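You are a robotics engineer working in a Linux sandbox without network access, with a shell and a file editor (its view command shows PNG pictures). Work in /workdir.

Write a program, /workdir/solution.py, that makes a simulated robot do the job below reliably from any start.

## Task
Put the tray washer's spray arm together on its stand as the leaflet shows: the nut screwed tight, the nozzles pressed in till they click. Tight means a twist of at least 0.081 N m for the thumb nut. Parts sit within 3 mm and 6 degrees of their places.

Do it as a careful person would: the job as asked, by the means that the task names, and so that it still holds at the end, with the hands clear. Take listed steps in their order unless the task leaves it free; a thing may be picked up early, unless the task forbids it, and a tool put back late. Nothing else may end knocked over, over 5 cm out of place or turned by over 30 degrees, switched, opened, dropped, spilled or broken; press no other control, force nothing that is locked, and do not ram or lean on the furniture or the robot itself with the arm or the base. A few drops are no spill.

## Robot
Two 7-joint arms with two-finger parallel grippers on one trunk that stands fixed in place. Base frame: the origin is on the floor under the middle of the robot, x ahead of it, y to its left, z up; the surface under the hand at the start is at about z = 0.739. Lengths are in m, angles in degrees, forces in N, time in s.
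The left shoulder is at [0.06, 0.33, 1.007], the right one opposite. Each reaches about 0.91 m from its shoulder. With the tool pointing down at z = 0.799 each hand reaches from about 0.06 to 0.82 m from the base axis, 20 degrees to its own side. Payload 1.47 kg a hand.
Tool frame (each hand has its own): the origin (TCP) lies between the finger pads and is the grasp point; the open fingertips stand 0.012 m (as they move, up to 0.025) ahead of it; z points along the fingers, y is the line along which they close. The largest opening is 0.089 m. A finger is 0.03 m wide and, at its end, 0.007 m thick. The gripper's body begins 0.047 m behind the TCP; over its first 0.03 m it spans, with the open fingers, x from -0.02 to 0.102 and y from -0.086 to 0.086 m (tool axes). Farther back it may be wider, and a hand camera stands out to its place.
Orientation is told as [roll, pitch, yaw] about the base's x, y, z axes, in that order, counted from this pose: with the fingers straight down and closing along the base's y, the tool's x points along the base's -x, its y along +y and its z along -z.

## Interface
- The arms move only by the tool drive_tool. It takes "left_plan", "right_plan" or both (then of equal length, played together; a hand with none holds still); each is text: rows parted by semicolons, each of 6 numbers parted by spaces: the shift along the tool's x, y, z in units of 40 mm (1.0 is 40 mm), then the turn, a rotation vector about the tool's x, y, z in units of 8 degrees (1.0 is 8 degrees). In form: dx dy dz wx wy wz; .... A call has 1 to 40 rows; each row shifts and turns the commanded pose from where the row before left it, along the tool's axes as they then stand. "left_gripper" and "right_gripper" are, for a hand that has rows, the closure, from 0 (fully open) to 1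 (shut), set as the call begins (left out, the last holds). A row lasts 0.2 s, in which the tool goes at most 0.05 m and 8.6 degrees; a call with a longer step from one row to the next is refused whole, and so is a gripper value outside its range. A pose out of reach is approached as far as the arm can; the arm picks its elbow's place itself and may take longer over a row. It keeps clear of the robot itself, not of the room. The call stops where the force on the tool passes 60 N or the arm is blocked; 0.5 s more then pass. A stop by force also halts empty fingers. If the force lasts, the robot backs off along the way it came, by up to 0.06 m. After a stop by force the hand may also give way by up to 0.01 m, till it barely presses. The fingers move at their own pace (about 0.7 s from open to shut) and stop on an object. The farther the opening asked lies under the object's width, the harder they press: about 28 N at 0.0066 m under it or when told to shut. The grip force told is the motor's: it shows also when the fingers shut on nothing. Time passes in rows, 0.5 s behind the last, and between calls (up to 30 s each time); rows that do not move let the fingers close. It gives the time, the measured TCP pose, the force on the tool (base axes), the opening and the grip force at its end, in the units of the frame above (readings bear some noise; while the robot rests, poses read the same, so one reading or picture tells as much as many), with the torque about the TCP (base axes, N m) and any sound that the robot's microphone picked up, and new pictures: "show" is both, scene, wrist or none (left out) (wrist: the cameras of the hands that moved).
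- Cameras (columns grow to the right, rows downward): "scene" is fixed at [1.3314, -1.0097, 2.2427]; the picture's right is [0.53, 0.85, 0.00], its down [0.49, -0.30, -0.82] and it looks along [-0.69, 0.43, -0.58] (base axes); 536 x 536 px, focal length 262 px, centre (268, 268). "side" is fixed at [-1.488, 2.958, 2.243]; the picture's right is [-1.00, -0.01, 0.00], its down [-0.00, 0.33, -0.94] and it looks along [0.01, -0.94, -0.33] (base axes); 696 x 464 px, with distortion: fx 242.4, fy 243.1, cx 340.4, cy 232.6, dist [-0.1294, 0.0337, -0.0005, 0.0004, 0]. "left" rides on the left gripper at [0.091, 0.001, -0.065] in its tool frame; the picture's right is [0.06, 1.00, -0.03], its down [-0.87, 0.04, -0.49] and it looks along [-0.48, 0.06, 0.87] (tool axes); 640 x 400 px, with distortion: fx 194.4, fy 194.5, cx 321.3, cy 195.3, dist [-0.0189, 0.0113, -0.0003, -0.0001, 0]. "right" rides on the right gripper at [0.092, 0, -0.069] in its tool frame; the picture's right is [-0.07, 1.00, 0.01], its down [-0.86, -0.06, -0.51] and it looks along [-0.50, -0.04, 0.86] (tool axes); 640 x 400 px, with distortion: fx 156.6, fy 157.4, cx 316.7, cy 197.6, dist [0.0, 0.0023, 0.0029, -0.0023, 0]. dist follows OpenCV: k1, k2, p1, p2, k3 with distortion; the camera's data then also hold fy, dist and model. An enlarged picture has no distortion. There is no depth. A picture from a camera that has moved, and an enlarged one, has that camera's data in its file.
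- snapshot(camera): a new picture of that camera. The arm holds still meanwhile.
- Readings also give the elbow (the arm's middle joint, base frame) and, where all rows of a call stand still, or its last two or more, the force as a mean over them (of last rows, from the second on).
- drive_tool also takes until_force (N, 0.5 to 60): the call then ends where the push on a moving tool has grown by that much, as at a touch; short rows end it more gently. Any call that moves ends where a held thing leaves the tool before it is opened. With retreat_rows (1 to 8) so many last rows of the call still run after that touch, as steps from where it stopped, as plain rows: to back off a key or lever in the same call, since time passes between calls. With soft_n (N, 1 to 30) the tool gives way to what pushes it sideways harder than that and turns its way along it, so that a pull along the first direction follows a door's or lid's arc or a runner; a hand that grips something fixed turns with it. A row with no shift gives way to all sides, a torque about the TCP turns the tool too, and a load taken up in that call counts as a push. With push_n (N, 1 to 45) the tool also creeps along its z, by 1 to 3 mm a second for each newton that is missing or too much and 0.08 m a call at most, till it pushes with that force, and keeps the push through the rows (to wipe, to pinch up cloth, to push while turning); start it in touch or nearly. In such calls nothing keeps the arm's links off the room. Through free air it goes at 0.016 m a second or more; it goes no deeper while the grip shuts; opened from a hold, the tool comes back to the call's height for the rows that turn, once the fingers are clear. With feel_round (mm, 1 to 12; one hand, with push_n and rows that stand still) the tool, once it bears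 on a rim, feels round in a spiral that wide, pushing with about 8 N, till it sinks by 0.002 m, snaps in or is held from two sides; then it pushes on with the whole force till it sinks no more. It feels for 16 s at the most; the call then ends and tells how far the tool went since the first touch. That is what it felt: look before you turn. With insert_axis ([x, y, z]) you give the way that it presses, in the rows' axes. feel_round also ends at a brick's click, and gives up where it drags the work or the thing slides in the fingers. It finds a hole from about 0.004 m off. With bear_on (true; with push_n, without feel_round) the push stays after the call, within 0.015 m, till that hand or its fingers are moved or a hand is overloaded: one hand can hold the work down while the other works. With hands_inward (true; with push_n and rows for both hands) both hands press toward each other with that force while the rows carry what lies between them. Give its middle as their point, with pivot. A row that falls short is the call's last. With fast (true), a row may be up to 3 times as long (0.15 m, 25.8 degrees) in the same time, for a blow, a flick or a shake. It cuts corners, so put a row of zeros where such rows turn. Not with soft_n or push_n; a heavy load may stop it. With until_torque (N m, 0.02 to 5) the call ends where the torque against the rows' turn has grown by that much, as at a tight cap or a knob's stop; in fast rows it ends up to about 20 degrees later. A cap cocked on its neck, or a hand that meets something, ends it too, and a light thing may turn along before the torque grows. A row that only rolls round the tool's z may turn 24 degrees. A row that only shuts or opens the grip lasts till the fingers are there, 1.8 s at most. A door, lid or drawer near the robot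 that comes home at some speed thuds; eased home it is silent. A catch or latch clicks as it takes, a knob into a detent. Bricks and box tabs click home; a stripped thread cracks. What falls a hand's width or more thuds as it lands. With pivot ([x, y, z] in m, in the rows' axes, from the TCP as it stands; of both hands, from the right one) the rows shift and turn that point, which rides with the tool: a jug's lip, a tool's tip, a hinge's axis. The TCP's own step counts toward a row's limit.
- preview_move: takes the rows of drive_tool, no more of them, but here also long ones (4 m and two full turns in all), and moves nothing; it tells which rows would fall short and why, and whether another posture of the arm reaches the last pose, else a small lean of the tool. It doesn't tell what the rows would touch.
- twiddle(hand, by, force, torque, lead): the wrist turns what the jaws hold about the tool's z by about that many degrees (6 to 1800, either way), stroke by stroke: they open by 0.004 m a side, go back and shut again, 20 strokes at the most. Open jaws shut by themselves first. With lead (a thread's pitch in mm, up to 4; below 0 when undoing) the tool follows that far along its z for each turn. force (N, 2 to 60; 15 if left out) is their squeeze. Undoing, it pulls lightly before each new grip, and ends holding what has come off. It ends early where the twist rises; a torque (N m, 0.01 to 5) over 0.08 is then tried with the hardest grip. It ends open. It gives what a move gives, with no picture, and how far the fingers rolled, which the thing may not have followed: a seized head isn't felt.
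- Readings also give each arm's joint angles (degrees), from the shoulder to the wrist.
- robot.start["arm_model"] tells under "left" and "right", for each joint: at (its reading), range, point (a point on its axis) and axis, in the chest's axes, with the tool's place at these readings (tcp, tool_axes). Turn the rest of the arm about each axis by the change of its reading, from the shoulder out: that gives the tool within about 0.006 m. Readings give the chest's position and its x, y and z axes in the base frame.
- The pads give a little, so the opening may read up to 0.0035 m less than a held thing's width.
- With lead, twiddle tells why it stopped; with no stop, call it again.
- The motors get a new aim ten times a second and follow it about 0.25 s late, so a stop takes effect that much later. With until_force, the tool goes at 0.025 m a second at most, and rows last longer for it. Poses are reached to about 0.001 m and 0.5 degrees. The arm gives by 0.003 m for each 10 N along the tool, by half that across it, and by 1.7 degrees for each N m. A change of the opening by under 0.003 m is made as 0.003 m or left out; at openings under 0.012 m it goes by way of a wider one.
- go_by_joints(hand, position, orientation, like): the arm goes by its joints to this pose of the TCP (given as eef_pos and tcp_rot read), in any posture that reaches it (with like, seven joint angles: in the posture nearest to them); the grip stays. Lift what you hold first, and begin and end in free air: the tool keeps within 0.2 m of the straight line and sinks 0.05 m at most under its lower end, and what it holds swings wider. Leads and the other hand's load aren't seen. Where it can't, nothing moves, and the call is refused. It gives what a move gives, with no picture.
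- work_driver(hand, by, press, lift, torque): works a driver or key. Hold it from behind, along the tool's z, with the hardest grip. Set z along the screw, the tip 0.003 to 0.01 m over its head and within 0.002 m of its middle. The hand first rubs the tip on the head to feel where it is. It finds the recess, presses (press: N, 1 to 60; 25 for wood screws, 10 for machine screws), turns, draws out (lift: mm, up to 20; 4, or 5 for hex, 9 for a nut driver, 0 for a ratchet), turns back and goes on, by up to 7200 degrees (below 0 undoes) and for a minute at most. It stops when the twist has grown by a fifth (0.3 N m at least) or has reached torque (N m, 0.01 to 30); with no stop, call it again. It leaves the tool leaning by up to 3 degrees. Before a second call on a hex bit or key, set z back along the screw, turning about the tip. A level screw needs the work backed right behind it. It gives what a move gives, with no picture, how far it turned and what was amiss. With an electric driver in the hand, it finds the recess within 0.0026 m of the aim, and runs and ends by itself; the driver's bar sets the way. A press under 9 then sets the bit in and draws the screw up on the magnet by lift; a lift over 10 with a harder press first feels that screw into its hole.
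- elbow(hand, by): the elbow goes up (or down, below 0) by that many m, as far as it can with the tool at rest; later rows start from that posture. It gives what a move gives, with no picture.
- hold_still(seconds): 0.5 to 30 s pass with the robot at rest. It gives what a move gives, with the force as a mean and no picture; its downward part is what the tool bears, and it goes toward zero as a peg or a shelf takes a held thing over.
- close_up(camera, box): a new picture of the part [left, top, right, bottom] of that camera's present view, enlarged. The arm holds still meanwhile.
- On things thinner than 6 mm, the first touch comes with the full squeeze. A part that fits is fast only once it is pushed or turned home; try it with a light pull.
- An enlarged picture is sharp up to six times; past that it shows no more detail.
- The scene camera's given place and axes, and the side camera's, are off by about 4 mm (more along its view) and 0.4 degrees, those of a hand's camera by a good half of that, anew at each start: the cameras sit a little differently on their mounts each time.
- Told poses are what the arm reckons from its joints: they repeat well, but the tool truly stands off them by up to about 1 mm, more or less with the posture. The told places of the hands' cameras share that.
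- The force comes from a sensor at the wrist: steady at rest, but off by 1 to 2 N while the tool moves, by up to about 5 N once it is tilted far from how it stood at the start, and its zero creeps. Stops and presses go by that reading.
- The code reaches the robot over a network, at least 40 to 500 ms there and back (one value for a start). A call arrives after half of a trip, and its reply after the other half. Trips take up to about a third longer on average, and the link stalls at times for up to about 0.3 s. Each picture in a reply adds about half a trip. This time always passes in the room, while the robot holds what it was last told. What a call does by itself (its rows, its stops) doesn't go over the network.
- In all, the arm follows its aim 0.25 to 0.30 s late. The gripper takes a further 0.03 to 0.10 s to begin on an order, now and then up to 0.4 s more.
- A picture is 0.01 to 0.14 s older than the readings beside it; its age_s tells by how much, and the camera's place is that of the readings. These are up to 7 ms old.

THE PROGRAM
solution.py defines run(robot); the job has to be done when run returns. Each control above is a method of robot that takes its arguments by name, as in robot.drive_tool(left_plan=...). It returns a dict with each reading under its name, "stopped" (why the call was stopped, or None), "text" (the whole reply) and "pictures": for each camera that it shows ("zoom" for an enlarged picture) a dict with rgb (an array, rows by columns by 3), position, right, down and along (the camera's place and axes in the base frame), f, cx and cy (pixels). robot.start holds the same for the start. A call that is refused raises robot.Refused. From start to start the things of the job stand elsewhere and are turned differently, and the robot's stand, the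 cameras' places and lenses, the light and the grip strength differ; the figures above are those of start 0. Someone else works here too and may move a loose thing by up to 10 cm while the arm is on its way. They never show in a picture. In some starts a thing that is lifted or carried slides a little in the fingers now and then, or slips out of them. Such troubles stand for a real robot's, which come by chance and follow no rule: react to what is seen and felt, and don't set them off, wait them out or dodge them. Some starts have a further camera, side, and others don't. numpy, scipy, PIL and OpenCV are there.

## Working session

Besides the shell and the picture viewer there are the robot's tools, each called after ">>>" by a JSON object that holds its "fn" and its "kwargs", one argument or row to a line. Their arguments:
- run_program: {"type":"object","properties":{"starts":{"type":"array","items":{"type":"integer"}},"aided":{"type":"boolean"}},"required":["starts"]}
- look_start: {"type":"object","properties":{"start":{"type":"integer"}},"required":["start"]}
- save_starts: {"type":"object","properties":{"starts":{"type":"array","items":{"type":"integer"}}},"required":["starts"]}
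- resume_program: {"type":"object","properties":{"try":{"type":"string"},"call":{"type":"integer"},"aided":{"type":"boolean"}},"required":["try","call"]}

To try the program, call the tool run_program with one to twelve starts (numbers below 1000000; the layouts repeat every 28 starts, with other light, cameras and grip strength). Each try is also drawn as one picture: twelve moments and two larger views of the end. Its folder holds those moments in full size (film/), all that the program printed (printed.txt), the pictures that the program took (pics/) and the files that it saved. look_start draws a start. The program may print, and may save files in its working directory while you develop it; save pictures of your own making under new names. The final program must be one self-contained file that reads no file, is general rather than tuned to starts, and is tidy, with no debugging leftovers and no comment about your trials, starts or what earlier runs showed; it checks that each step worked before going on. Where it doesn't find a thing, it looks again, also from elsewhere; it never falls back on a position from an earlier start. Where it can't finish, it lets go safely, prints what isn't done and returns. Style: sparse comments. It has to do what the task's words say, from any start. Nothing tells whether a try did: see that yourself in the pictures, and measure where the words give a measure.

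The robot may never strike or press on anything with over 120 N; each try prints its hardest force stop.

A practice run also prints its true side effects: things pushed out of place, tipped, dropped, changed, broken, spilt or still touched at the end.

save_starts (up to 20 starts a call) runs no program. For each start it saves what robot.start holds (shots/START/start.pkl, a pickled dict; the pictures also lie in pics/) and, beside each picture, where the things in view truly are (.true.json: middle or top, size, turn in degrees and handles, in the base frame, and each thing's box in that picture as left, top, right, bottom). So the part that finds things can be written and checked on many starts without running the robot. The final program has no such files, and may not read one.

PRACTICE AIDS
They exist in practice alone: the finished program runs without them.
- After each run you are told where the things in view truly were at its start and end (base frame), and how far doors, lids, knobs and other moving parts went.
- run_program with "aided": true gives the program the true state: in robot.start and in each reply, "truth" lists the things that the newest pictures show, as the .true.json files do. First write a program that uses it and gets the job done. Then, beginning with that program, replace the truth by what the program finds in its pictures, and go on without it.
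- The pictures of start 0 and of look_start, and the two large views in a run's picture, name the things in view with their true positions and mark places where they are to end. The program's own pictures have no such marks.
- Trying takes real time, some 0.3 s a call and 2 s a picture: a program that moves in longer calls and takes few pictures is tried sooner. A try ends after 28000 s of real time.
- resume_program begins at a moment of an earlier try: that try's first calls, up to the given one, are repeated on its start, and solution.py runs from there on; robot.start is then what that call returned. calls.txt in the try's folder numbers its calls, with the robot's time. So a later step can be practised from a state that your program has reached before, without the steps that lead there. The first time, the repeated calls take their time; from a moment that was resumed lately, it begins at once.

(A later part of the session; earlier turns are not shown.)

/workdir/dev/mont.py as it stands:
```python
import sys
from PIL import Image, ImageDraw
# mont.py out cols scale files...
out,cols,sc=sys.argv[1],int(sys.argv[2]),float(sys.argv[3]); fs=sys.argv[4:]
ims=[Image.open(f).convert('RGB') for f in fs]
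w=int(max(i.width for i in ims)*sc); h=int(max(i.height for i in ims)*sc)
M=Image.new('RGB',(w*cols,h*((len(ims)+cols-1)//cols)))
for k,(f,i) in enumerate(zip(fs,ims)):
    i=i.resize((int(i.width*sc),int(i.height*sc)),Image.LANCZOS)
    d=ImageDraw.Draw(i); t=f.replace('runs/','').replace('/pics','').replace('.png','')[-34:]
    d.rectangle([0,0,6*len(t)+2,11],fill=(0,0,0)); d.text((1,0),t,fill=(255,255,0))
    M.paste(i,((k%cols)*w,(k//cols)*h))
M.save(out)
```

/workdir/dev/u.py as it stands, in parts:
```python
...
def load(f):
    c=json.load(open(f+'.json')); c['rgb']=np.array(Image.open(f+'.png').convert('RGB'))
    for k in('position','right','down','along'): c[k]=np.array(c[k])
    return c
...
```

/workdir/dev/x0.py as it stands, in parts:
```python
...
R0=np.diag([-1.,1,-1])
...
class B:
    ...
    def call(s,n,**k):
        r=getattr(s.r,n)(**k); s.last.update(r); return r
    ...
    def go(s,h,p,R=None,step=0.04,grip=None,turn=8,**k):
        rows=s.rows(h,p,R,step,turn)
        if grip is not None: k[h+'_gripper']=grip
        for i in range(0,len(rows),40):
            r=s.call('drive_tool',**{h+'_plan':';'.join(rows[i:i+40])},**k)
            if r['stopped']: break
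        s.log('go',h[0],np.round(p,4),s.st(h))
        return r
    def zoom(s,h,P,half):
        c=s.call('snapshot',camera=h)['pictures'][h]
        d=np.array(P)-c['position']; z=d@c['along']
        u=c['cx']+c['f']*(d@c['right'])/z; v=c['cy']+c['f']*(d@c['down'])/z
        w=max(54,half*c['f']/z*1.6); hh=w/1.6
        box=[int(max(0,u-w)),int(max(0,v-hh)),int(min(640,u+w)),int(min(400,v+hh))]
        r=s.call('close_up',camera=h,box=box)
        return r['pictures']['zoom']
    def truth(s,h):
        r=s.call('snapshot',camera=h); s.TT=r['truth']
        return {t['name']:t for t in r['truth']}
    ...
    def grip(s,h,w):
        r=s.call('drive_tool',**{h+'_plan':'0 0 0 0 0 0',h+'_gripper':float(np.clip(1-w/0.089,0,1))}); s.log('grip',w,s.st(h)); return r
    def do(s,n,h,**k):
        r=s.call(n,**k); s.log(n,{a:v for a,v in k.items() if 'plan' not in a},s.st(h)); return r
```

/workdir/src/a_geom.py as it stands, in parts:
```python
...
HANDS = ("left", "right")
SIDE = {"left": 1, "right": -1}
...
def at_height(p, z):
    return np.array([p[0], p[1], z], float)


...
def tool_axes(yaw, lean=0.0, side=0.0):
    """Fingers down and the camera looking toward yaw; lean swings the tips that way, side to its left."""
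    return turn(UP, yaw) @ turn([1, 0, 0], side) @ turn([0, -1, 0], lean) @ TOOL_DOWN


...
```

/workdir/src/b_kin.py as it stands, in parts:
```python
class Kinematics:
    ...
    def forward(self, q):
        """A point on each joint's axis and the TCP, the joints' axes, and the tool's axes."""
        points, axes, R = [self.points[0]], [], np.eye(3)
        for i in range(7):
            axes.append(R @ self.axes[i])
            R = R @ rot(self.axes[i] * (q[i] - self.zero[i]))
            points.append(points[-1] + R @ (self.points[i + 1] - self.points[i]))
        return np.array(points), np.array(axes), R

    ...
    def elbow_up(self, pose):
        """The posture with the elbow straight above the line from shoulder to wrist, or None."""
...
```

```bash
cd /workdir; sed -i 's/return np.array(points), np.array(axes), R$/return np.array(points), np.array(axes), R @ self.tool/' src/b_kin.py; python3 /tmp/t.py 2>&1 | tail -8
```

```text
[ 0.401 -0.228  1.096] [ 0.095 -0.508  1.243]
10 0.6448 | 20 0.6487 | 23 0.6489 | 26 0.6486 | 30 0.6476 | 35 0.6453 | 40 0.6417 | 50 0.6309 | [ 169.414  -61.    -124.125   60.479  -54.788   65.852 -141.197] sim [169 -62 -122 60 -57 67 -141] 0.008203506469726562
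[  17.183   48.193    0.      63.6     -2.31    53.34  -161.678] [18 48 -1 63 -1 54 -162]
[  44.   28.  -23.   86.   -7.   36. -149.] [43.8, 28.3, -22.7, 85.7, -7.1, 36.6, -148.9] [  26.   27.    0.   85.  -24.   38. -139.]
[  56.   30.  -35.  113.  -19.    6. -132.] [55.0, 29.9, -34.7, 113.1, -22.5, 5.9, -128.8] [  22.   26.    0.  109.  -61.   16. -102.]
[  23.   55.   -4.   50.    3.   75. -160.] [23.8, 55.1, -4.9, 49.8, 4.1, 75.3, -160.0] [  21.   55.    0.   50.    0.   75. -159.]
```

```bash
cd /workdir; cat > dev/survey.py <<'E'
STRETCHED=np.radians(30); ELBOW_OFFSET=0.40
def run(robot):
    import pickle
    b=B(robot); b.q=True
    K={h:Kinematics(robot.start['arm_model'][h],np.array(robot.start['chest position'])) for h in HANDS}
    out=[]; truth={}
    def keep(tag,r):
        for t in r.get('truth',[]): truth[(t['name'],tuple(t['centre']))]=t
        for k,c in r['pictures'].items():
            out.append(dict(tag=tag,cam=k,pic=c,read={a:v for a,v in b.last.items() if a.startswith(('left_','right_'))}))
    keep('start',robot.start)
    for h in HANDS:
        p,R=b.pose(h); b.go(h,at_height(p,1.15))
    for h in HANDS:
        pose=(np.array([0.5,0.23*SIDE[h],1.15]),tool_axes(5*SIDE[h],10)); q=K[h].elbow_up(pose)
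        b.do('go_by_joints',h,hand=h,position=list(pose[0]),orientation=list(Rot.from_matrix(pose[1]@R0).as_euler('xyz',degrees=True)),like=list(np.degrees(q)))
    for yaw,lean in ((5,10),(90,0),(180,0),(240,0)):
        rows={h:b.rows(h,[0.5,0.23*SIDE[h],1.15],tool_axes(yaw*SIDE[h],lean)) for h in HANDS}
        n=max(map(len,rows.values()))
        keep(f'yaw{yaw}',b.do('drive_tool','left',**{h+'_plan':';'.join(rows[h]+['0 0 0 0 0 0']*(n+1-len(rows[h]))) for h in HANDS},show='wrist'))
        if yaw==5:
            for h in HANDS:
                c=out[-1]['pic']
                keep('zoom'+h,b.call('close_up',camera=h,box=[160,110,480,310]))
        if yaw==180:
            for h in HANDS:
                b.grip(h,0.05); p,R=b.pose(h); b.zoom(h,p+R@[0.005,0,0.015],0.033); keep('fing'+h,b.last); b.grip(h,0.089)
    for t in robot.start['truth']: truth[(t['name'],tuple(t['centre']))]=t
    pickle.dump(dict(pics=out,truth=list(truth.values()),start={k:v for k,v in robot.start.items() if k!='pictures'}),open('survey.pkl','wb'))
E
cat src/a_geom.py src/b_kin.py dev/x0.py dev/survey.py > solution.py
```

```text
(no output)
```

>>> {"fn": "run_program", "kwargs": {
  "starts": [6,16],
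  "aided": true
}}

```text
start 6: the program ran to its end; ended at 29 s after 18 calls; force stops 0; side effects: none; picture: runs/012_start6/film.png
truly, at the start (base frame, m): spindle stand middle [0.572, -0.068, 0.792], turned 88.0 degrees; yellow bearing ring middle [0.581, -0.183, 0.748], turned 0.0 degrees; black bearing ring middle [0.501, -0.302, 0.748], turned 75.0 degrees; spray arm middle [0.874, -0.127, 0.753], turned 103.0 degrees; red nozzle middle [0.609, 0.128, 0.763], turned 88.0 degrees; blue nozzle middle [0.665, 0.177, 0.763], turned 137.0 degrees; blue nozzle middle [0.662, 0.076, 0.763], turned 37.0 degrees; blue nozzle middle [0.607, 0.078, 0.763], turned 133.0 degrees; blue nozzle middle [0.663, 0.126, 0.763], turned -50.0 degrees; red nozzle middle [0.611, 0.179, 0.763], turned -137.0 degrees; thumb nut middle [0.503, 0.205, 0.75], turned 99.0 degrees; leaflet middle [0.392, -0.082, 0.872], turned 96.0 degrees; descaling basin middle [0.369, 0.421, 0.784], turned 131.0 degrees
truly, at the end (base frame, m): spindle stand middle [0.572, -0.068, 0.792], turned 88.0 degrees; yellow bearing ring middle [0.581, -0.183, 0.748], turned 0.0 degrees; black bearing ring middle [0.501, -0.302, 0.748], turned 75.0 degrees; spray arm middle [0.874, -0.127, 0.753], turned 103.0 degrees; red nozzle middle [0.609, 0.128, 0.763], turned 88.0 degrees; blue nozzle middle [0.665, 0.177, 0.763], turned 137.0 degrees; blue nozzle middle [0.662, 0.076, 0.763], turned 37.0 degrees; blue nozzle middle [0.607, 0.078, 0.763], turned 133.0 degrees; blue nozzle middle [0.663, 0.126, 0.763], turned -50.0 degrees; red nozzle middle [0.611, 0.179, 0.763], turned -137.0 degrees; thumb nut middle [0.503, 0.205, 0.75], turned 99.0 degrees; leaflet middle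 [0.392, -0.082, 0.872], turned 96.0 degrees; nozzle holder middle [0.636, 0.127, 0.751], turned 88.0 degrees; descaling basin middle [0.369, 0.421, 0.784], turned 131.0 degrees

start 16: the program ran to its end; ended at 21 s after 18 calls; force stops 0; side effects: none; picture: runs/012_start16/film.png
truly, at the start (base frame, m): spindle stand middle [0.739, 0.03, 0.786], turned -93.0 degrees; yellow bearing ring middle [0.753, 0.309, 0.742], turned -105.0 degrees; black bearing ring middle [0.699, -0.26, 0.742], turned -118.0 degrees; spray arm middle [0.537, 0.162, 0.746], turned -111.0 degrees; red nozzle middle [0.597, -0.266, 0.757], turned -162.0 degrees; blue nozzle middle [0.598, -0.152, 0.757], turned 179.0 degrees; blue nozzle middle [0.621, -0.222, 0.757], turned -14.0 degrees; blue nozzle middle [0.645, -0.178, 0.757], turned 152.0 degrees; blue nozzle middle [0.55, -0.24, 0.757], turned 115.0 degrees; red nozzle middle [0.574, -0.196, 0.757], turned -78.0 degrees; thumb nut middle [0.77, 0.238, 0.744], turned -89.0 degrees; nozzle holder middle [0.597, -0.209, 0.745], turned -119.0 degrees
truly, at the end (base frame, m): spindle stand middle [0.739, 0.03, 0.786], turned -93.0 degrees; yellow bearing ring middle [0.753, 0.309, 0.742], turned -105.0 degrees; black bearing ring middle [0.699, -0.26, 0.742], turned -118.0 degrees; spray arm middle [0.537, 0.162, 0.746], turned -111.0 degrees; red nozzle middle [0.597, -0.266, 0.757], turned -162.0 degrees; blue nozzle middle [0.598, -0.152, 0.757], turned 179.0 degrees; blue nozzle middle [0.621, -0.222, 0.757], turned -14.0 degrees; blue nozzle middle [0.645, -0.178, 0.757], turned 152.0 degrees; blue nozzle middle [0.55, -0.24, 0.757], turned 115.0 degrees; red nozzle middle [0.574, -0.196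, 0.757], turned -78.0 degrees; thumb nut middle [0.77, 0.238, 0.744], turned -89.0 degrees; nozzle holder middle [0.597, -0.209, 0.745], turned -119.0 degrees
```

```bash
cd /workdir; d=$(ls -d runs/*start6 | tail -1); cat $d/log.txt | cut -c1-220 | head -5; ls $d/pics/*.png | xargs -n1 basename | tr '\n' ' '; python3 - <<'E'
import pickle,glob,numpy as np
from PIL import Image
ims=[]
for f in sorted(glob.glob('runs/011*/survey.pkl')):
    D=pickle.load(open(f,'rb'))
    ims+=[Image.fromarray(p['pic']['rgb']).resize((480,300)) for p in D['pics'] if p['tag']!='start']
M=Image.new('RGB',(1920,300*6))
for k,i in enumerate(ims): M.paste(i,(k%4*480,k//4*300))
M.save('pics/a.png')
E
```

```text
go l [0.3469 0.1812 1.15  ] t1.0 p[0.347 0.1807 1.15] r[0 0 0] F[-0.2 -0.1 -0.1] T[0.02 -0.02 0] w0.0888 q[58 -30 -21 112 -10 96 -141] e[0.02 0.43 1.29] head pan, tilt: [-2.9, 51.2]
go r [ 0.3669 -0.1366  1.15  ] t2.3 p[0.3666 -0.1365 1.1499] r[0 -0.1 0.1] F[0.1 0.3 0.3] T[-0.03 0.01 0] w0.0888 q[56 -21 -18 107 -7 94 -141] e[0.04 -0.39 1.3] head pan, tilt: [-2.9, 51.2]
go_by_joints {'hand': 'left', 'position': [np.float64(0.5), np.float64(0.23), np.float64(1.15)], 'orientation': [np.float64(-3.975693351829396e-16), np.float64(-10.000000000000002), np.float64(4.999999999999999)], 'like'
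go_by_joints {'hand': 'right', 'position': [np.float64(0.5), np.float64(-0.23), np.float64(1.15)], 'orientation': [np.float64(3.975693351829396e-16), np.float64(-10.000000000000002), np.float64(-4.999999999999999)], 'lik
drive_tool {'show': 'wrist'} t7.8 p[0.5 0.2291 1.1509] r[0.1 -10.1 5.1] F[-0.1 -0.1 0.1] T[0.02 -0.01 0] w0.0888 q[16 -12 -1 102 -4 80 -160] e[0.05 0.33 1.31] head pan, tilt: [-2.9, 51.2]
000_left.png 000_right.png 000_scene.png 006_left.png 006_right.png 007_zoom.png 008_zoom.png 009_left.png 009_right.png 011_left.png 011_right.png 014_left.png 015_zoom.png 018_right.png 019_zoom.png 022_left.png 022_right.png 
```

View /workdir/pics/a.png

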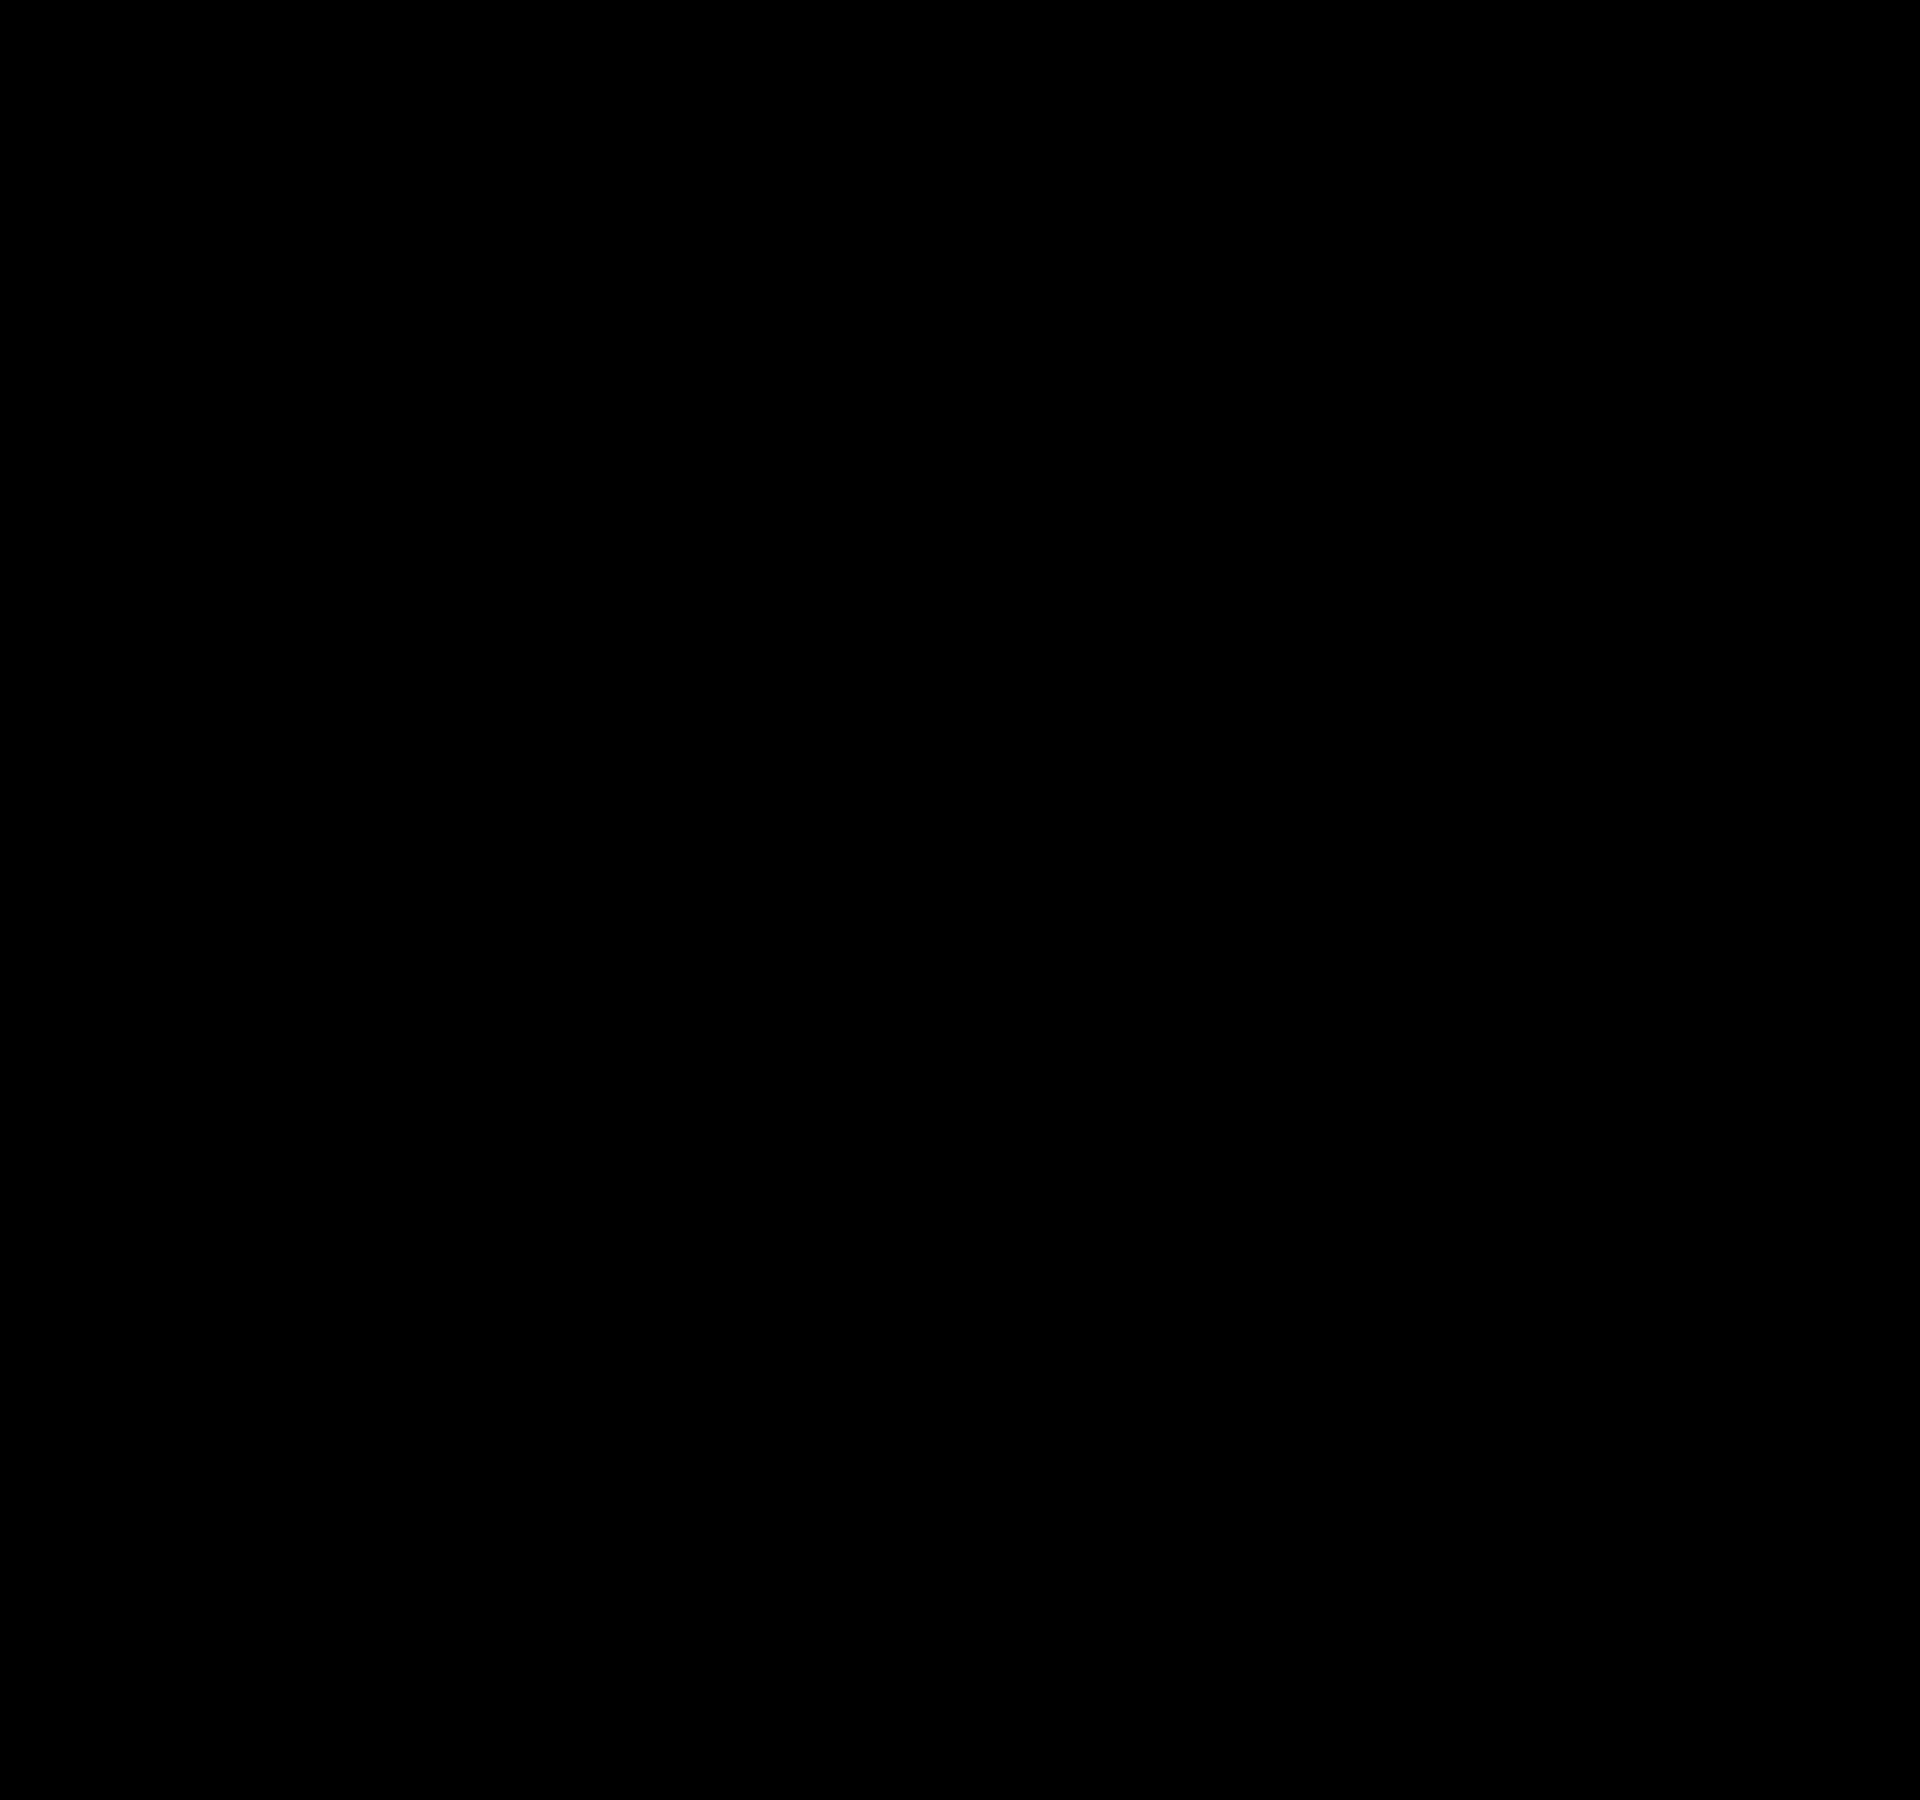

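```bash
cd /workdir; ls -la runs/012_start6/ | tail -n 5; python3 dev/mont.py pics/a.png 4 0.7 $(ls runs/012_start6/pics/*.png | grep -v -e /000 -e 014_ -e 018_) runs/012_start16/pics/00[678]*.png
```

```text
-rw-r--r--  1 agent agent     2948 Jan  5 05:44 log.txt
drwxr-xr-x  2 agent agent     4096 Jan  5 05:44 pics
-rw-r--r--  1 agent agent        0 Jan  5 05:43 printed.txt
-rw-r--r--  1 agent agent     9839 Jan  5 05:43 solution.py
-rw-r--r--  1 agent agent 11607918 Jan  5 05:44 survey.pkl
```

View /workdir/pics/a.png

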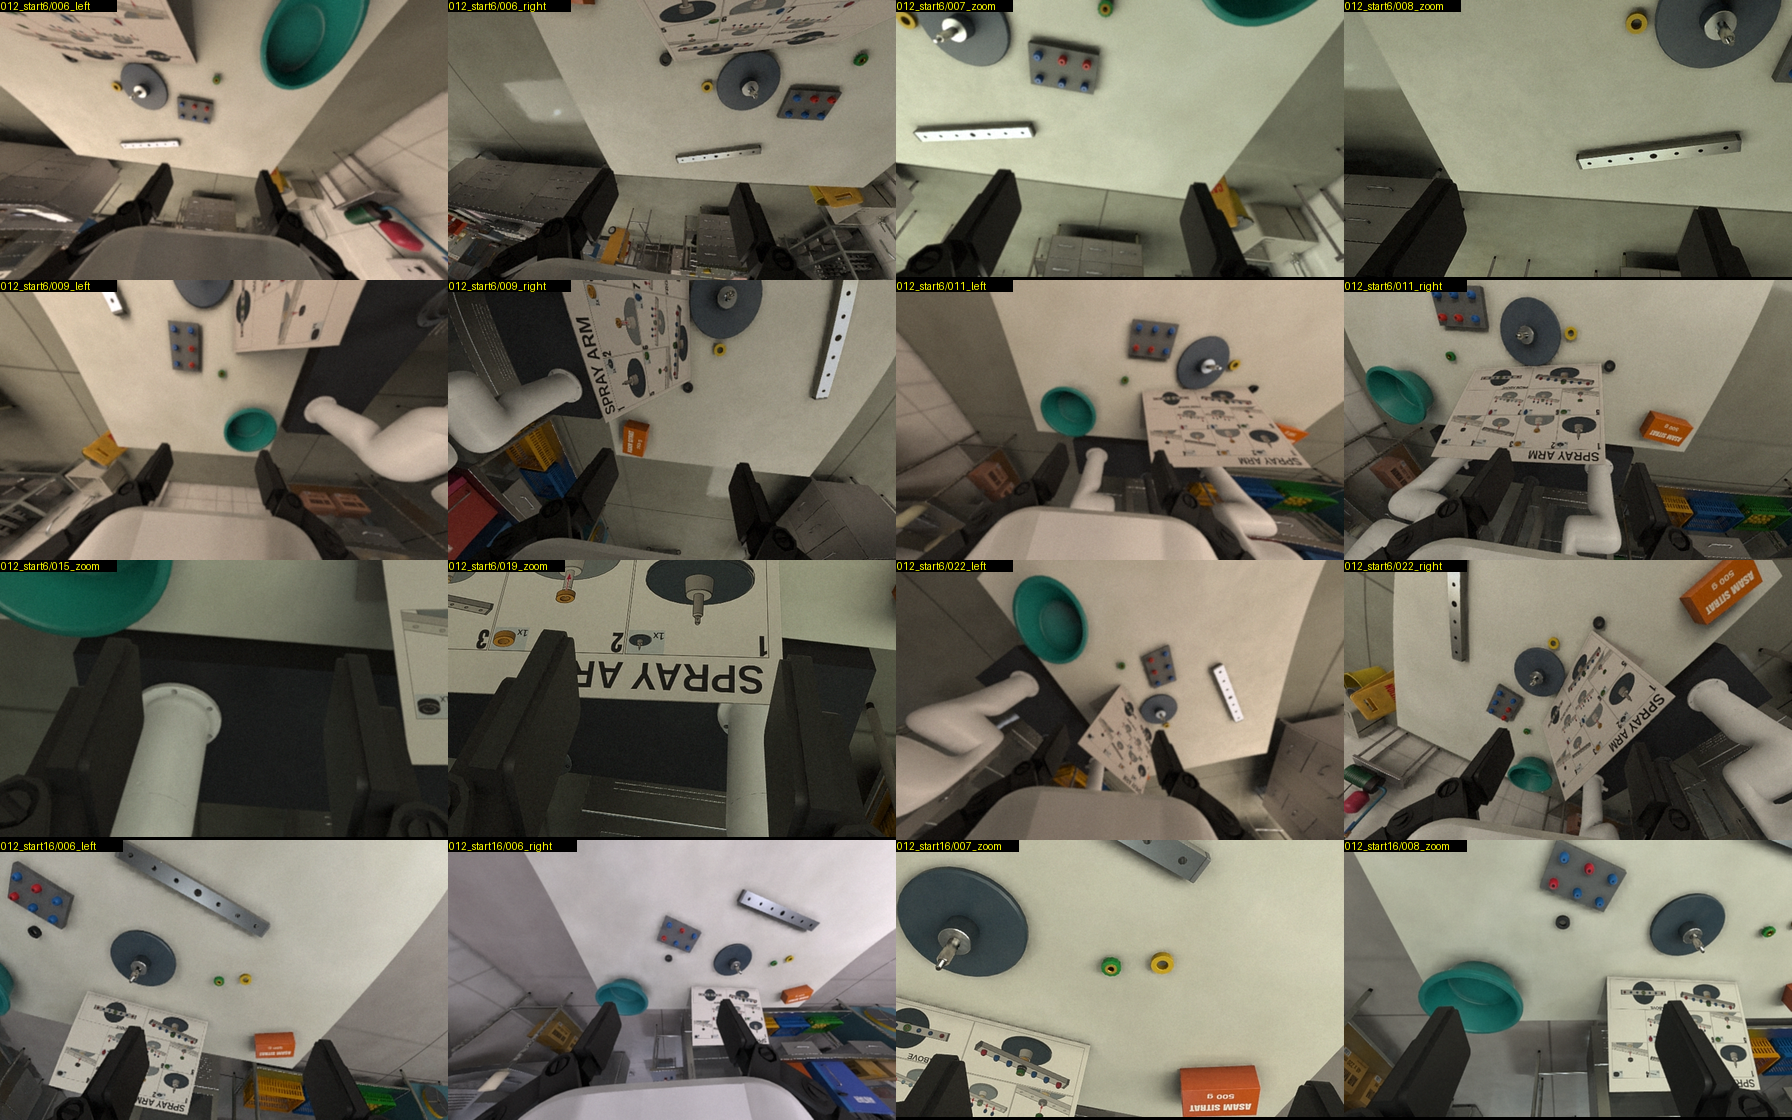

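```bash
cd /workdir; python3 - <<'E'
s=open('dev/survey.py').read()
s=s.replace("tool_axes(5*SIDE[h],10)","tool_axes(5*SIDE[h],-10)").replace("((5,10),(90,0),(180,0),(240,0))","((5,-10),(4,20),(180,10),(240,10))")
s=s.replace("if yaw==5:","if yaw==4:").replace("if yaw==180:","if yaw==5:").replace("box=[160,110,480,310]","box=[160,60,480,260]")
open('dev/survey.py','w').write(s)
E
cat src/a_geom.py src/b_kin.py dev/x0.py dev/survey.py > solution.py
```

```text
(no output)
```

>>> {"fn": "run_program", "kwargs": {
  "starts": [28,29,31,32,34,35,36,38,39,40],
  "aided": true
}}

```text
start 28: the program ran to its end; ended at 26 s after 18 calls; force stops 0; side effects: none; picture: runs/013_start28/film.png
truly, at the start (base frame, m): spindle stand middle [0.709, 0.075, 0.787], turned -90.0 degrees; black bearing ring middle [0.878, 0.375, 0.744], turned -89.0 degrees; yellow bearing ring middle [0.766, 0.298, 0.744], turned -95.0 degrees; spray arm middle [0.523, 0.222, 0.749], turned -81.0 degrees; red nozzle middle [0.557, -0.27, 0.759], turned 68.0 degrees; blue nozzle middle [0.545, -0.172, 0.759], turned 56.0 degrees; blue nozzle middle [0.604, -0.215, 0.759], turned 38.0 degrees; blue nozzle middle [0.598, -0.166, 0.759], turned 164.0 degrees; blue nozzle middle [0.551, -0.221, 0.759], turned -100.0 degrees; red nozzle middle [0.61, -0.263, 0.759], turned -74.0 degrees; thumb nut middle [0.75, -0.086, 0.747], turned -99.0 degrees; nozzle holder middle [0.578, -0.218, 0.748], turned -83.0 degrees
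truly, at the end (base frame, m): spindle stand middle [0.709, 0.075, 0.787], turned -90.0 degrees; black bearing ring middle [0.878, 0.375, 0.744], turned -89.0 degrees; yellow bearing ring middle [0.766, 0.298, 0.744], turned -95.0 degrees; spray arm middle [0.523, 0.222, 0.749], turned -81.0 degrees; red nozzle middle [0.557, -0.27, 0.759], turned 68.0 degrees; blue nozzle middle [0.545, -0.172, 0.759], turned 56.0 degrees; blue nozzle middle [0.604, -0.215, 0.759], turned 38.0 degrees; blue nozzle middle [0.598, -0.166, 0.759], turned 164.0 degrees; blue nozzle middle [0.551, -0.221, 0.759], turned -100.0 degrees; red nozzle middle [0.61, -0.263, 0.759], turned -74.0 degrees; thumb nut middle [0.75, -0.086, 0.747], turned -99.0 degrees; nozzle holder middle [0.578, -0.218, 0.748], turned -83.0 degrees

start 29: the program ran to its end; ended at 22 s after 18 calls; force stops 0; side effects: none; picture: runs/013_start29/film.png
truly, at the start (base frame, m): spindle stand middle [0.679, 0.051, 0.789], turned -88.0 degrees; black bearing ring middle [0.766, -0.118, 0.744], turned -79.0 degrees; yellow bearing ring middle [0.688, 0.319, 0.744], turned -59.0 degrees; spray arm middle [0.469, 0.272, 0.749], turned -106.0 degrees; red nozzle middle [0.52, -0.231, 0.76], turned 129.0 degrees; blue nozzle middle [0.583, -0.314, 0.76], turned -155.0 degrees; blue nozzle middle [0.551, -0.272, 0.76], turned -169.0 degrees; blue nozzle middle [0.565, -0.198, 0.76], turned -172.0 degrees; blue nozzle middle [0.596, -0.239, 0.76], turned -105.0 degrees; red nozzle middle [0.627, -0.28, 0.76], turned 37.0 degrees; thumb nut middle [0.664, 0.199, 0.747], turned -65.0 degrees; nozzle holder middle [0.574, -0.256, 0.748], turned -53.0 degrees
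truly, at the end (base frame, m): spindle stand middle [0.679, 0.051, 0.789], turned -88.0 degrees; black bearing ring middle [0.766, -0.118, 0.744], turned -79.0 degrees; yellow bearing ring middle [0.688, 0.319, 0.744], turned -59.0 degrees; spray arm middle [0.469, 0.272, 0.749], turned -106.0 degrees; red nozzle middle [0.52, -0.231, 0.76], turned 129.0 degrees; blue nozzle middle [0.583, -0.314, 0.76], turned -155.0 degrees; blue nozzle middle [0.551, -0.272, 0.76], turned -169.0 degrees; blue nozzle middle [0.565, -0.198, 0.76], turned -172.0 degrees; blue nozzle middle [0.596, -0.239, 0.76], turned -105.0 degrees; red nozzle middle [0.627, -0.28, 0.76], turned 37.0 degrees; thumb nut middle [0.664, 0.199, 0.747], turned -65.0 degrees; nozzle holder middle [0.574, -0.256, 0.748], turned -53.0 degrees

start 31: the program ran to its end; ended at 21 s after 18 calls; force stops 0; side effects: none; picture: runs/013_start31/film.png
truly, at the start (base frame, m): spindle stand middle [0.717, -0.049, 0.788], turned -69.0 degrees; black bearing ring middle [0.705, 0.153, 0.744], turned -84.0 degrees; yellow bearing ring middle [0.71, -0.235, 0.744], turned -61.0 degrees; spray arm middle [0.483, 0.135, 0.748], turned -89.0 degrees; red nozzle middle [0.588, -0.198, 0.759], turned 164.0 degrees; blue nozzle middle [0.557, -0.264, 0.759], turned 73.0 degrees; blue nozzle middle [0.607, -0.244, 0.759], turned 131.0 degrees; blue nozzle middle [0.569, -0.151, 0.759], turned -171.0 degrees; blue nozzle middle [0.519, -0.171, 0.759], turned 24.0 degrees; red nozzle middle [0.538, -0.218, 0.759], turned 72.0 degrees; thumb nut middle [0.684, 0.241, 0.746], turned -61.0 degrees; nozzle holder middle [0.563, -0.208, 0.747], turned -68.0 degrees
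truly, at the end (base frame, m): spindle stand middle [0.717, -0.049, 0.788], turned -69.0 degrees; black bearing ring middle [0.705, 0.153, 0.744], turned -84.0 degrees; yellow bearing ring middle [0.71, -0.235, 0.744], turned -61.0 degrees; spray arm middle [0.483, 0.135, 0.748], turned -89.0 degrees; red nozzle middle [0.588, -0.198, 0.759], turned 164.0 degrees; blue nozzle middle [0.557, -0.264, 0.759], turned 73.0 degrees; blue nozzle middle [0.607, -0.244, 0.759], turned 131.0 degrees; blue nozzle middle [0.569, -0.151, 0.759], turned -171.0 degrees; blue nozzle middle [0.519, -0.171, 0.759], turned 24.0 degrees; red nozzle middle [0.538, -0.218, 0.759], turned 72.0 degrees; thumb nut middle [0.684, 0.241, 0.746], turned -61.0 degrees; nozzle holder middle [0.563, -0.208, 0.747], turned -68.0 degrees

start 32: the program ran to its end; ended at 27 s after 18 calls; force stops 0; side effects: none; picture: runs/013_start32/film.png
truly, at the start (base frame, m): spindle stand middle [0.652, 0.0, 0.796], turned 81.0 degrees; yellow bearing ring middle [0.652, -0.304, 0.753], turned 35.0 degrees; black bearing ring middle [0.558, -0.26, 0.753], turned 81.0 degrees; spray arm middle [0.794, -0.283, 0.758], turned 84.0 degrees; red nozzle middle [0.678, 0.218, 0.768], turned 4.0 degrees; blue nozzle middle [0.744, 0.25, 0.768], turned 114.0 degrees; blue nozzle middle [0.693, 0.266, 0.768], turned 19.0 degrees; blue nozzle middle [0.664, 0.171, 0.768], turned 126.0 degrees; blue nozzle middle [0.73, 0.203, 0.768], turned -21.0 degrees; red nozzle middle [0.715, 0.155, 0.768], turned -90.0 degrees; thumb nut middle [0.566, 0.128, 0.755], turned 98.0 degrees; leaflet middle [0.405, 0.083, 0.883], turned 84.0 degrees; descaling basin middle [0.522, 0.48, 0.79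], turned 82.0 degrees
truly, at the end (base frame, m): spindle stand middle [0.652, 0.0, 0.796], turned 81.0 degrees; yellow bearing ring middle [0.652, -0.304, 0.753], turned 35.0 degrees; black bearing ring middle [0.558, -0.26, 0.753], turned 81.0 degrees; spray arm middle [0.794, -0.283, 0.758], turned 84.0 degrees; red nozzle middle [0.678, 0.218, 0.768], turned 4.0 degrees; blue nozzle middle [0.744, 0.25, 0.768], turned 114.0 degrees; blue nozzle middle [0.693, 0.266, 0.768], turned 19.0 degrees; blue nozzle middle [0.664, 0.171, 0.768], turned 126.0 degrees; blue nozzle middle [0.73, 0.203, 0.768], turned -21.0 degrees; red nozzle middle [0.715, 0.155, 0.768], turned -90.0 degrees; thumb nut middle [0.566, 0.128, 0.755], turned 98.0 degrees; leaflet middle [0.405, 0.083, 0.883], turned 84.0 degrees; nozzle holder middle [0.704, 0.211, 0.756], turned 73.0 degrees; descaling basin middle [0.522, 0.48, 0.79], turned 82.0 degrees

start 34: the program ran to its end; ended at 22 s after 18 calls; force stops 0; side effects: none; picture: runs/013_start34/film.png
truly, at the start (base frame, m): spindle stand middle [0.572, -0.069, 0.792], turned 88.0 degrees; yellow bearing ring middle [0.609, -0.175, 0.748], turned -24.0 degrees; black bearing ring middle [0.501, -0.302, 0.748], turned 75.0 degrees; spray arm middle [0.874, -0.127, 0.753], turned 103.0 degrees; red nozzle middle [0.609, 0.128, 0.763], turned 88.0 degrees; blue nozzle middle [0.665, 0.177, 0.763], turned 137.0 degrees; blue nozzle middle [0.662, 0.076, 0.763], turned 37.0 degrees; blue nozzle middle [0.607, 0.078, 0.763], turned 133.0 degrees; blue nozzle middle [0.663, 0.126, 0.763], turned -50.0 degrees; red nozzle middle [0.611, 0.179, 0.763], turned -137.0 degrees; thumb nut middle [0.503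, 0.205, 0.75], turned 99.0 degrees; leaflet middle [0.386, -0.068, 0.872], turned 100.0 degrees; descaling basin middle [0.369, 0.421, 0.784], turned 131.0 degrees; nozzle holder middle [0.636, 0.127, 0.751], turned 88.0 degrees
truly, at the end (base frame, m): spindle stand middle [0.572, -0.069, 0.792], turned 88.0 degrees; yellow bearing ring middle [0.609, -0.175, 0.748], turned -24.0 degrees; black bearing ring middle [0.501, -0.302, 0.748], turned 75.0 degrees; spray arm middle [0.874, -0.127, 0.753], turned 103.0 degrees; red nozzle middle [0.609, 0.128, 0.763], turned 88.0 degrees; blue nozzle middle [0.665, 0.177, 0.763], turned 137.0 degrees; blue nozzle middle [0.662, 0.076, 0.763], turned 37.0 degrees; blue nozzle middle [0.607, 0.078, 0.763], turned 133.0 degrees; blue nozzle middle [0.663, 0.126, 0.763], turned -50.0 degrees; red nozzle middle [0.611, 0.179, 0.763], turned -137.0 degrees; thumb nut middle [0.503, 0.205, 0.75], turned 99.0 degrees; leaflet middle [0.386, -0.068, 0.872], turned 100.0 degrees; nozzle holder middle [0.636, 0.127, 0.751], turned 88.0 degrees; descaling basin middle [0.369, 0.421, 0.784], turned 131.0 degrees

start 35: the program ran to its end; ended at 23 s after 18 calls; force stops 0; side effects: none; picture: runs/013_start35/film.png
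truly, at the start (base frame, m): spindle stand middle [0.588, -0.028, 0.783], turned 127.0 degrees; yellow bearing ring middle [0.677, -0.267, 0.739], turned 55.0 degrees; black bearing ring middle [0.604, -0.312, 0.739], turned 82.0 degrees; spray arm middle [0.855, -0.169, 0.744], turned 57.0 degrees; red nozzle middle [0.688, 0.173, 0.754], turned 16.0 degrees; blue nozzle middle [0.658, 0.242, 0.754], turned -135.0 degrees; blue nozzle middle [0.679, 0.288, 0.754], turned -26.0 degrees; blue nozzle middle [0.638, 0.196, 0.754], turned -141.0 degrees; blue nozzle middle [0.708, 0.22, 0.754], turned -120.0 degrees; red nozzle middle [0.729, 0.266, 0.754], turned -62.0 degrees; thumb nut middle [0.55, 0.23, 0.741], turned 102.0 degrees; leaflet middle [0.337, 0.002, 0.863], turned 89.0 degrees; descaling basin middle [0.31, 0.479, 0.778], turned 121.0 degrees
truly, at the end (base frame, m): spindle stand middle [0.588, -0.028, 0.783], turned 127.0 degrees; yellow bearing ring middle [0.677, -0.267, 0.739], turned 55.0 degrees; black bearing ring middle [0.604, -0.312, 0.739], turned 82.0 degrees; spray arm middle [0.855, -0.169, 0.744], turned 57.0 degrees; red nozzle middle [0.688, 0.173, 0.754], turned 16.0 degrees; blue nozzle middle [0.658, 0.242, 0.754], turned -135.0 degrees; blue nozzle middle [0.679, 0.288, 0.754], turned -26.0 degrees; blue nozzle middle [0.638, 0.196, 0.754], turned -141.0 degrees; blue nozzle middle [0.708, 0.22, 0.754], turned -120.0 degrees; red nozzle middle [0.729, 0.266, 0.754], turned -62.0 degrees; thumb nut middle [0.55, 0.23, 0.741], turned 102.0 degrees; leaflet middle [0.337, 0.002, 0.863], turned 89.0 degrees; nozzle holder middle [0.683, 0.231, 0.742], turned 66.0 degrees

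start 36: the program ran to its end; ended at 22 s after 18 calls; force stops 0; side effects: none; picture: runs/013_start36/film.png
truly, at the start (base frame, m): spindle stand middle [0.642, 0.012, 0.798], turned 91.0 degrees; yellow bearing ring middle [0.594, -0.153, 0.753], turned 108.0 degrees; black bearing ring middle [0.628, -0.383, 0.753], turned 75.0 degrees; spray arm middle [0.845, -0.172, 0.757], turned 102.0 degrees; red nozzle middle [0.704, 0.278, 0.768], turned 59.0 degrees; blue nozzle middle [0.75, 0.247, 0.768], turned -37.0 degrees; blue nozzle middle [0.675, 0.235, 0.768], turned -133.0 degrees; blue nozzle middle [0.693, 0.161, 0.768], turned 59.0 degrees; blue nozzle middle [0.647, 0.192, 0.768], turned 57.0 degrees; red nozzle middle [0.721, 0.204, 0.768], turned -19.0 degrees; thumb nut middle [0.599, 0.24, 0.755], turned 65.0 degrees; leaflet middle [0.417, 0.089, 0.87], turned 79.0 degrees; descaling basin middle [0.409, 0.462, 0.792], turned 134.0 degrees
truly, at the end (base frame, m): spindle stand middle [0.642, 0.012, 0.798], turned 91.0 degrees; yellow bearing ring middle [0.594, -0.153, 0.753], turned 108.0 degrees; black bearing ring middle [0.628, -0.383, 0.753], turned 75.0 degrees; spray arm middle [0.845, -0.172, 0.757], turned 102.0 degrees; red nozzle middle [0.704, 0.278, 0.768], turned 59.0 degrees; blue nozzle middle [0.75, 0.247, 0.768], turned -37.0 degrees; blue nozzle middle [0.675, 0.235, 0.768], turned -133.0 degrees; blue nozzle middle [0.693, 0.161, 0.768], turned 59.0 degrees; blue nozzle middle [0.647, 0.192, 0.768], turned 57.0 degrees; red nozzle middle [0.721, 0.204, 0.768], turned -19.0 degrees; thumb nut middle [0.599, 0.24, 0.755], turned 65.0 degrees; leaflet middle [0.417, 0.089, 0.87], turned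 79.0 degrees; nozzle holder middle [0.698, 0.219, 0.756], turned 56.0 degrees; descaling basin middle [0.409, 0.462, 0.792], turned 134.0 degrees

start 38: the program ran to its end; ended at 24 s after 18 calls; force stops 0; side effects: none; picture: runs/013_start38/film.png
truly, at the start (base frame, m): spindle stand middle [0.629, -0.024, 0.785], turned 76.0 degrees; yellow bearing ring middle [0.673, -0.18, 0.743], turned 94.0 degrees; black bearing ring middle [0.639, -0.285, 0.743], turned 79.0 degrees; spray arm middle [0.825, -0.151, 0.747], turned 86.0 degrees; red nozzle middle [0.702, 0.174, 0.757], turned -174.0 degrees; blue nozzle middle [0.753, 0.224, 0.757], turned -126.0 degrees; blue nozzle middle [0.701, 0.223, 0.757], turned 92.0 degrees; blue nozzle middle [0.704, 0.126, 0.757], turned 27.0 degrees; blue nozzle middle [0.754, 0.176, 0.757], turned -55.0 degrees; red nozzle middle [0.756, 0.127, 0.757], turned 63.0 degrees; thumb nut middle [0.566, 0.1, 0.745], turned 116.0 degrees; leaflet middle [0.429, -0.118, 0.868], turned 93.0 degrees; descaling basin middle [0.337, 0.392, 0.779], turned 129.0 degrees; citric acid box middle [0.382, -0.435, 0.801], turned 47.0 degrees
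truly, at the end (base frame, m): spindle stand middle [0.629, -0.024, 0.785], turned 76.0 degrees; yellow bearing ring middle [0.673, -0.18, 0.743], turned 94.0 degrees; black bearing ring middle [0.639, -0.285, 0.743], turned 79.0 degrees; spray arm middle [0.825, -0.151, 0.747], turned 86.0 degrees; red nozzle middle [0.702, 0.174, 0.757], turned -174.0 degrees; blue nozzle middle [0.753, 0.224, 0.757], turned -126.0 degrees; blue nozzle middle [0.701, 0.223, 0.757], turned 92.0 degrees; blue nozzle middle [0.704, 0.126, 0.757], turned 27.0 degrees; blue nozzle middle [0.754, 0.176, 0.757], turned -55.0 degrees; red nozzle middle [0.756, 0.127, 0.757], turned 63.0 degrees; thumb nut middle [0.566, 0.1, 0.745], turned 116.0 degrees; leaflet middle [0.429, -0.118, 0.868], turned 93.0 degrees; citric acid box middle [0.382, -0.435, 0.801], turned 47.0 degrees; descaling basin middle [0.337, 0.392, 0.779], turned 129.0 degrees

start 39: the program ran to its end; ended at 23 s after 18 calls; force stops 0; side effects: none; picture: runs/013_start39/film.png
truly, at the start (base frame, m): spindle stand middle [0.618, -0.047, 0.795], turned 91.0 degrees; yellow bearing ring middle [0.596, -0.472, 0.753], turned 104.0 degrees; black bearing ring middle [0.644, -0.233, 0.753], turned 50.0 degrees; spray arm middle [0.739, -0.311, 0.757], turned 92.0 degrees; red nozzle middle [0.679, 0.149, 0.767], turned -85.0 degrees; blue nozzle middle [0.728, 0.134, 0.767], turned -9.0 degrees; blue nozzle middle [0.706, 0.241, 0.767], turned 74.0 degrees; blue nozzle middle [0.692, 0.195, 0.767], turned -115.0 degrees; blue nozzle middle [0.742, 0.18, 0.767], turned -179.0 degrees; red nozzle middle [0.755, 0.226, 0.767], turned 74.0 degrees; thumb nut middle [0.556, 0.126,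 0.755], turned 50.0 degrees; leaflet middle [0.408, -0.038, 0.873], turned 89.0 degrees; descaling basin middle [0.42, 0.371, 0.789], turned 68.0 degrees; nozzle holder middle [0.717, 0.187, 0.756], turned 74.0 degrees
truly, at the end (base frame, m): spindle stand middle [0.618, -0.047, 0.795], turned 91.0 degrees; yellow bearing ring middle [0.596, -0.472, 0.753], turned 104.0 degrees; black bearing ring middle [0.644, -0.233, 0.753], turned 50.0 degrees; spray arm middle [0.739, -0.311, 0.757], turned 92.0 degrees; red nozzle middle [0.679, 0.149, 0.767], turned -85.0 degrees; blue nozzle middle [0.728, 0.134, 0.767], turned -9.0 degrees; blue nozzle middle [0.706, 0.241, 0.767], turned 74.0 degrees; blue nozzle middle [0.692, 0.195, 0.767], turned -115.0 degrees; blue nozzle middle [0.742, 0.18, 0.767], turned -179.0 degrees; red nozzle middle [0.755, 0.226, 0.767], turned 74.0 degrees; thumb nut middle [0.556, 0.126, 0.755], turned 50.0 degrees; leaflet middle [0.408, -0.038, 0.873], turned 89.0 degrees; descaling basin middle [0.42, 0.371, 0.789], turned 68.0 degrees

start 40: the simulator could not run this start; take another
```

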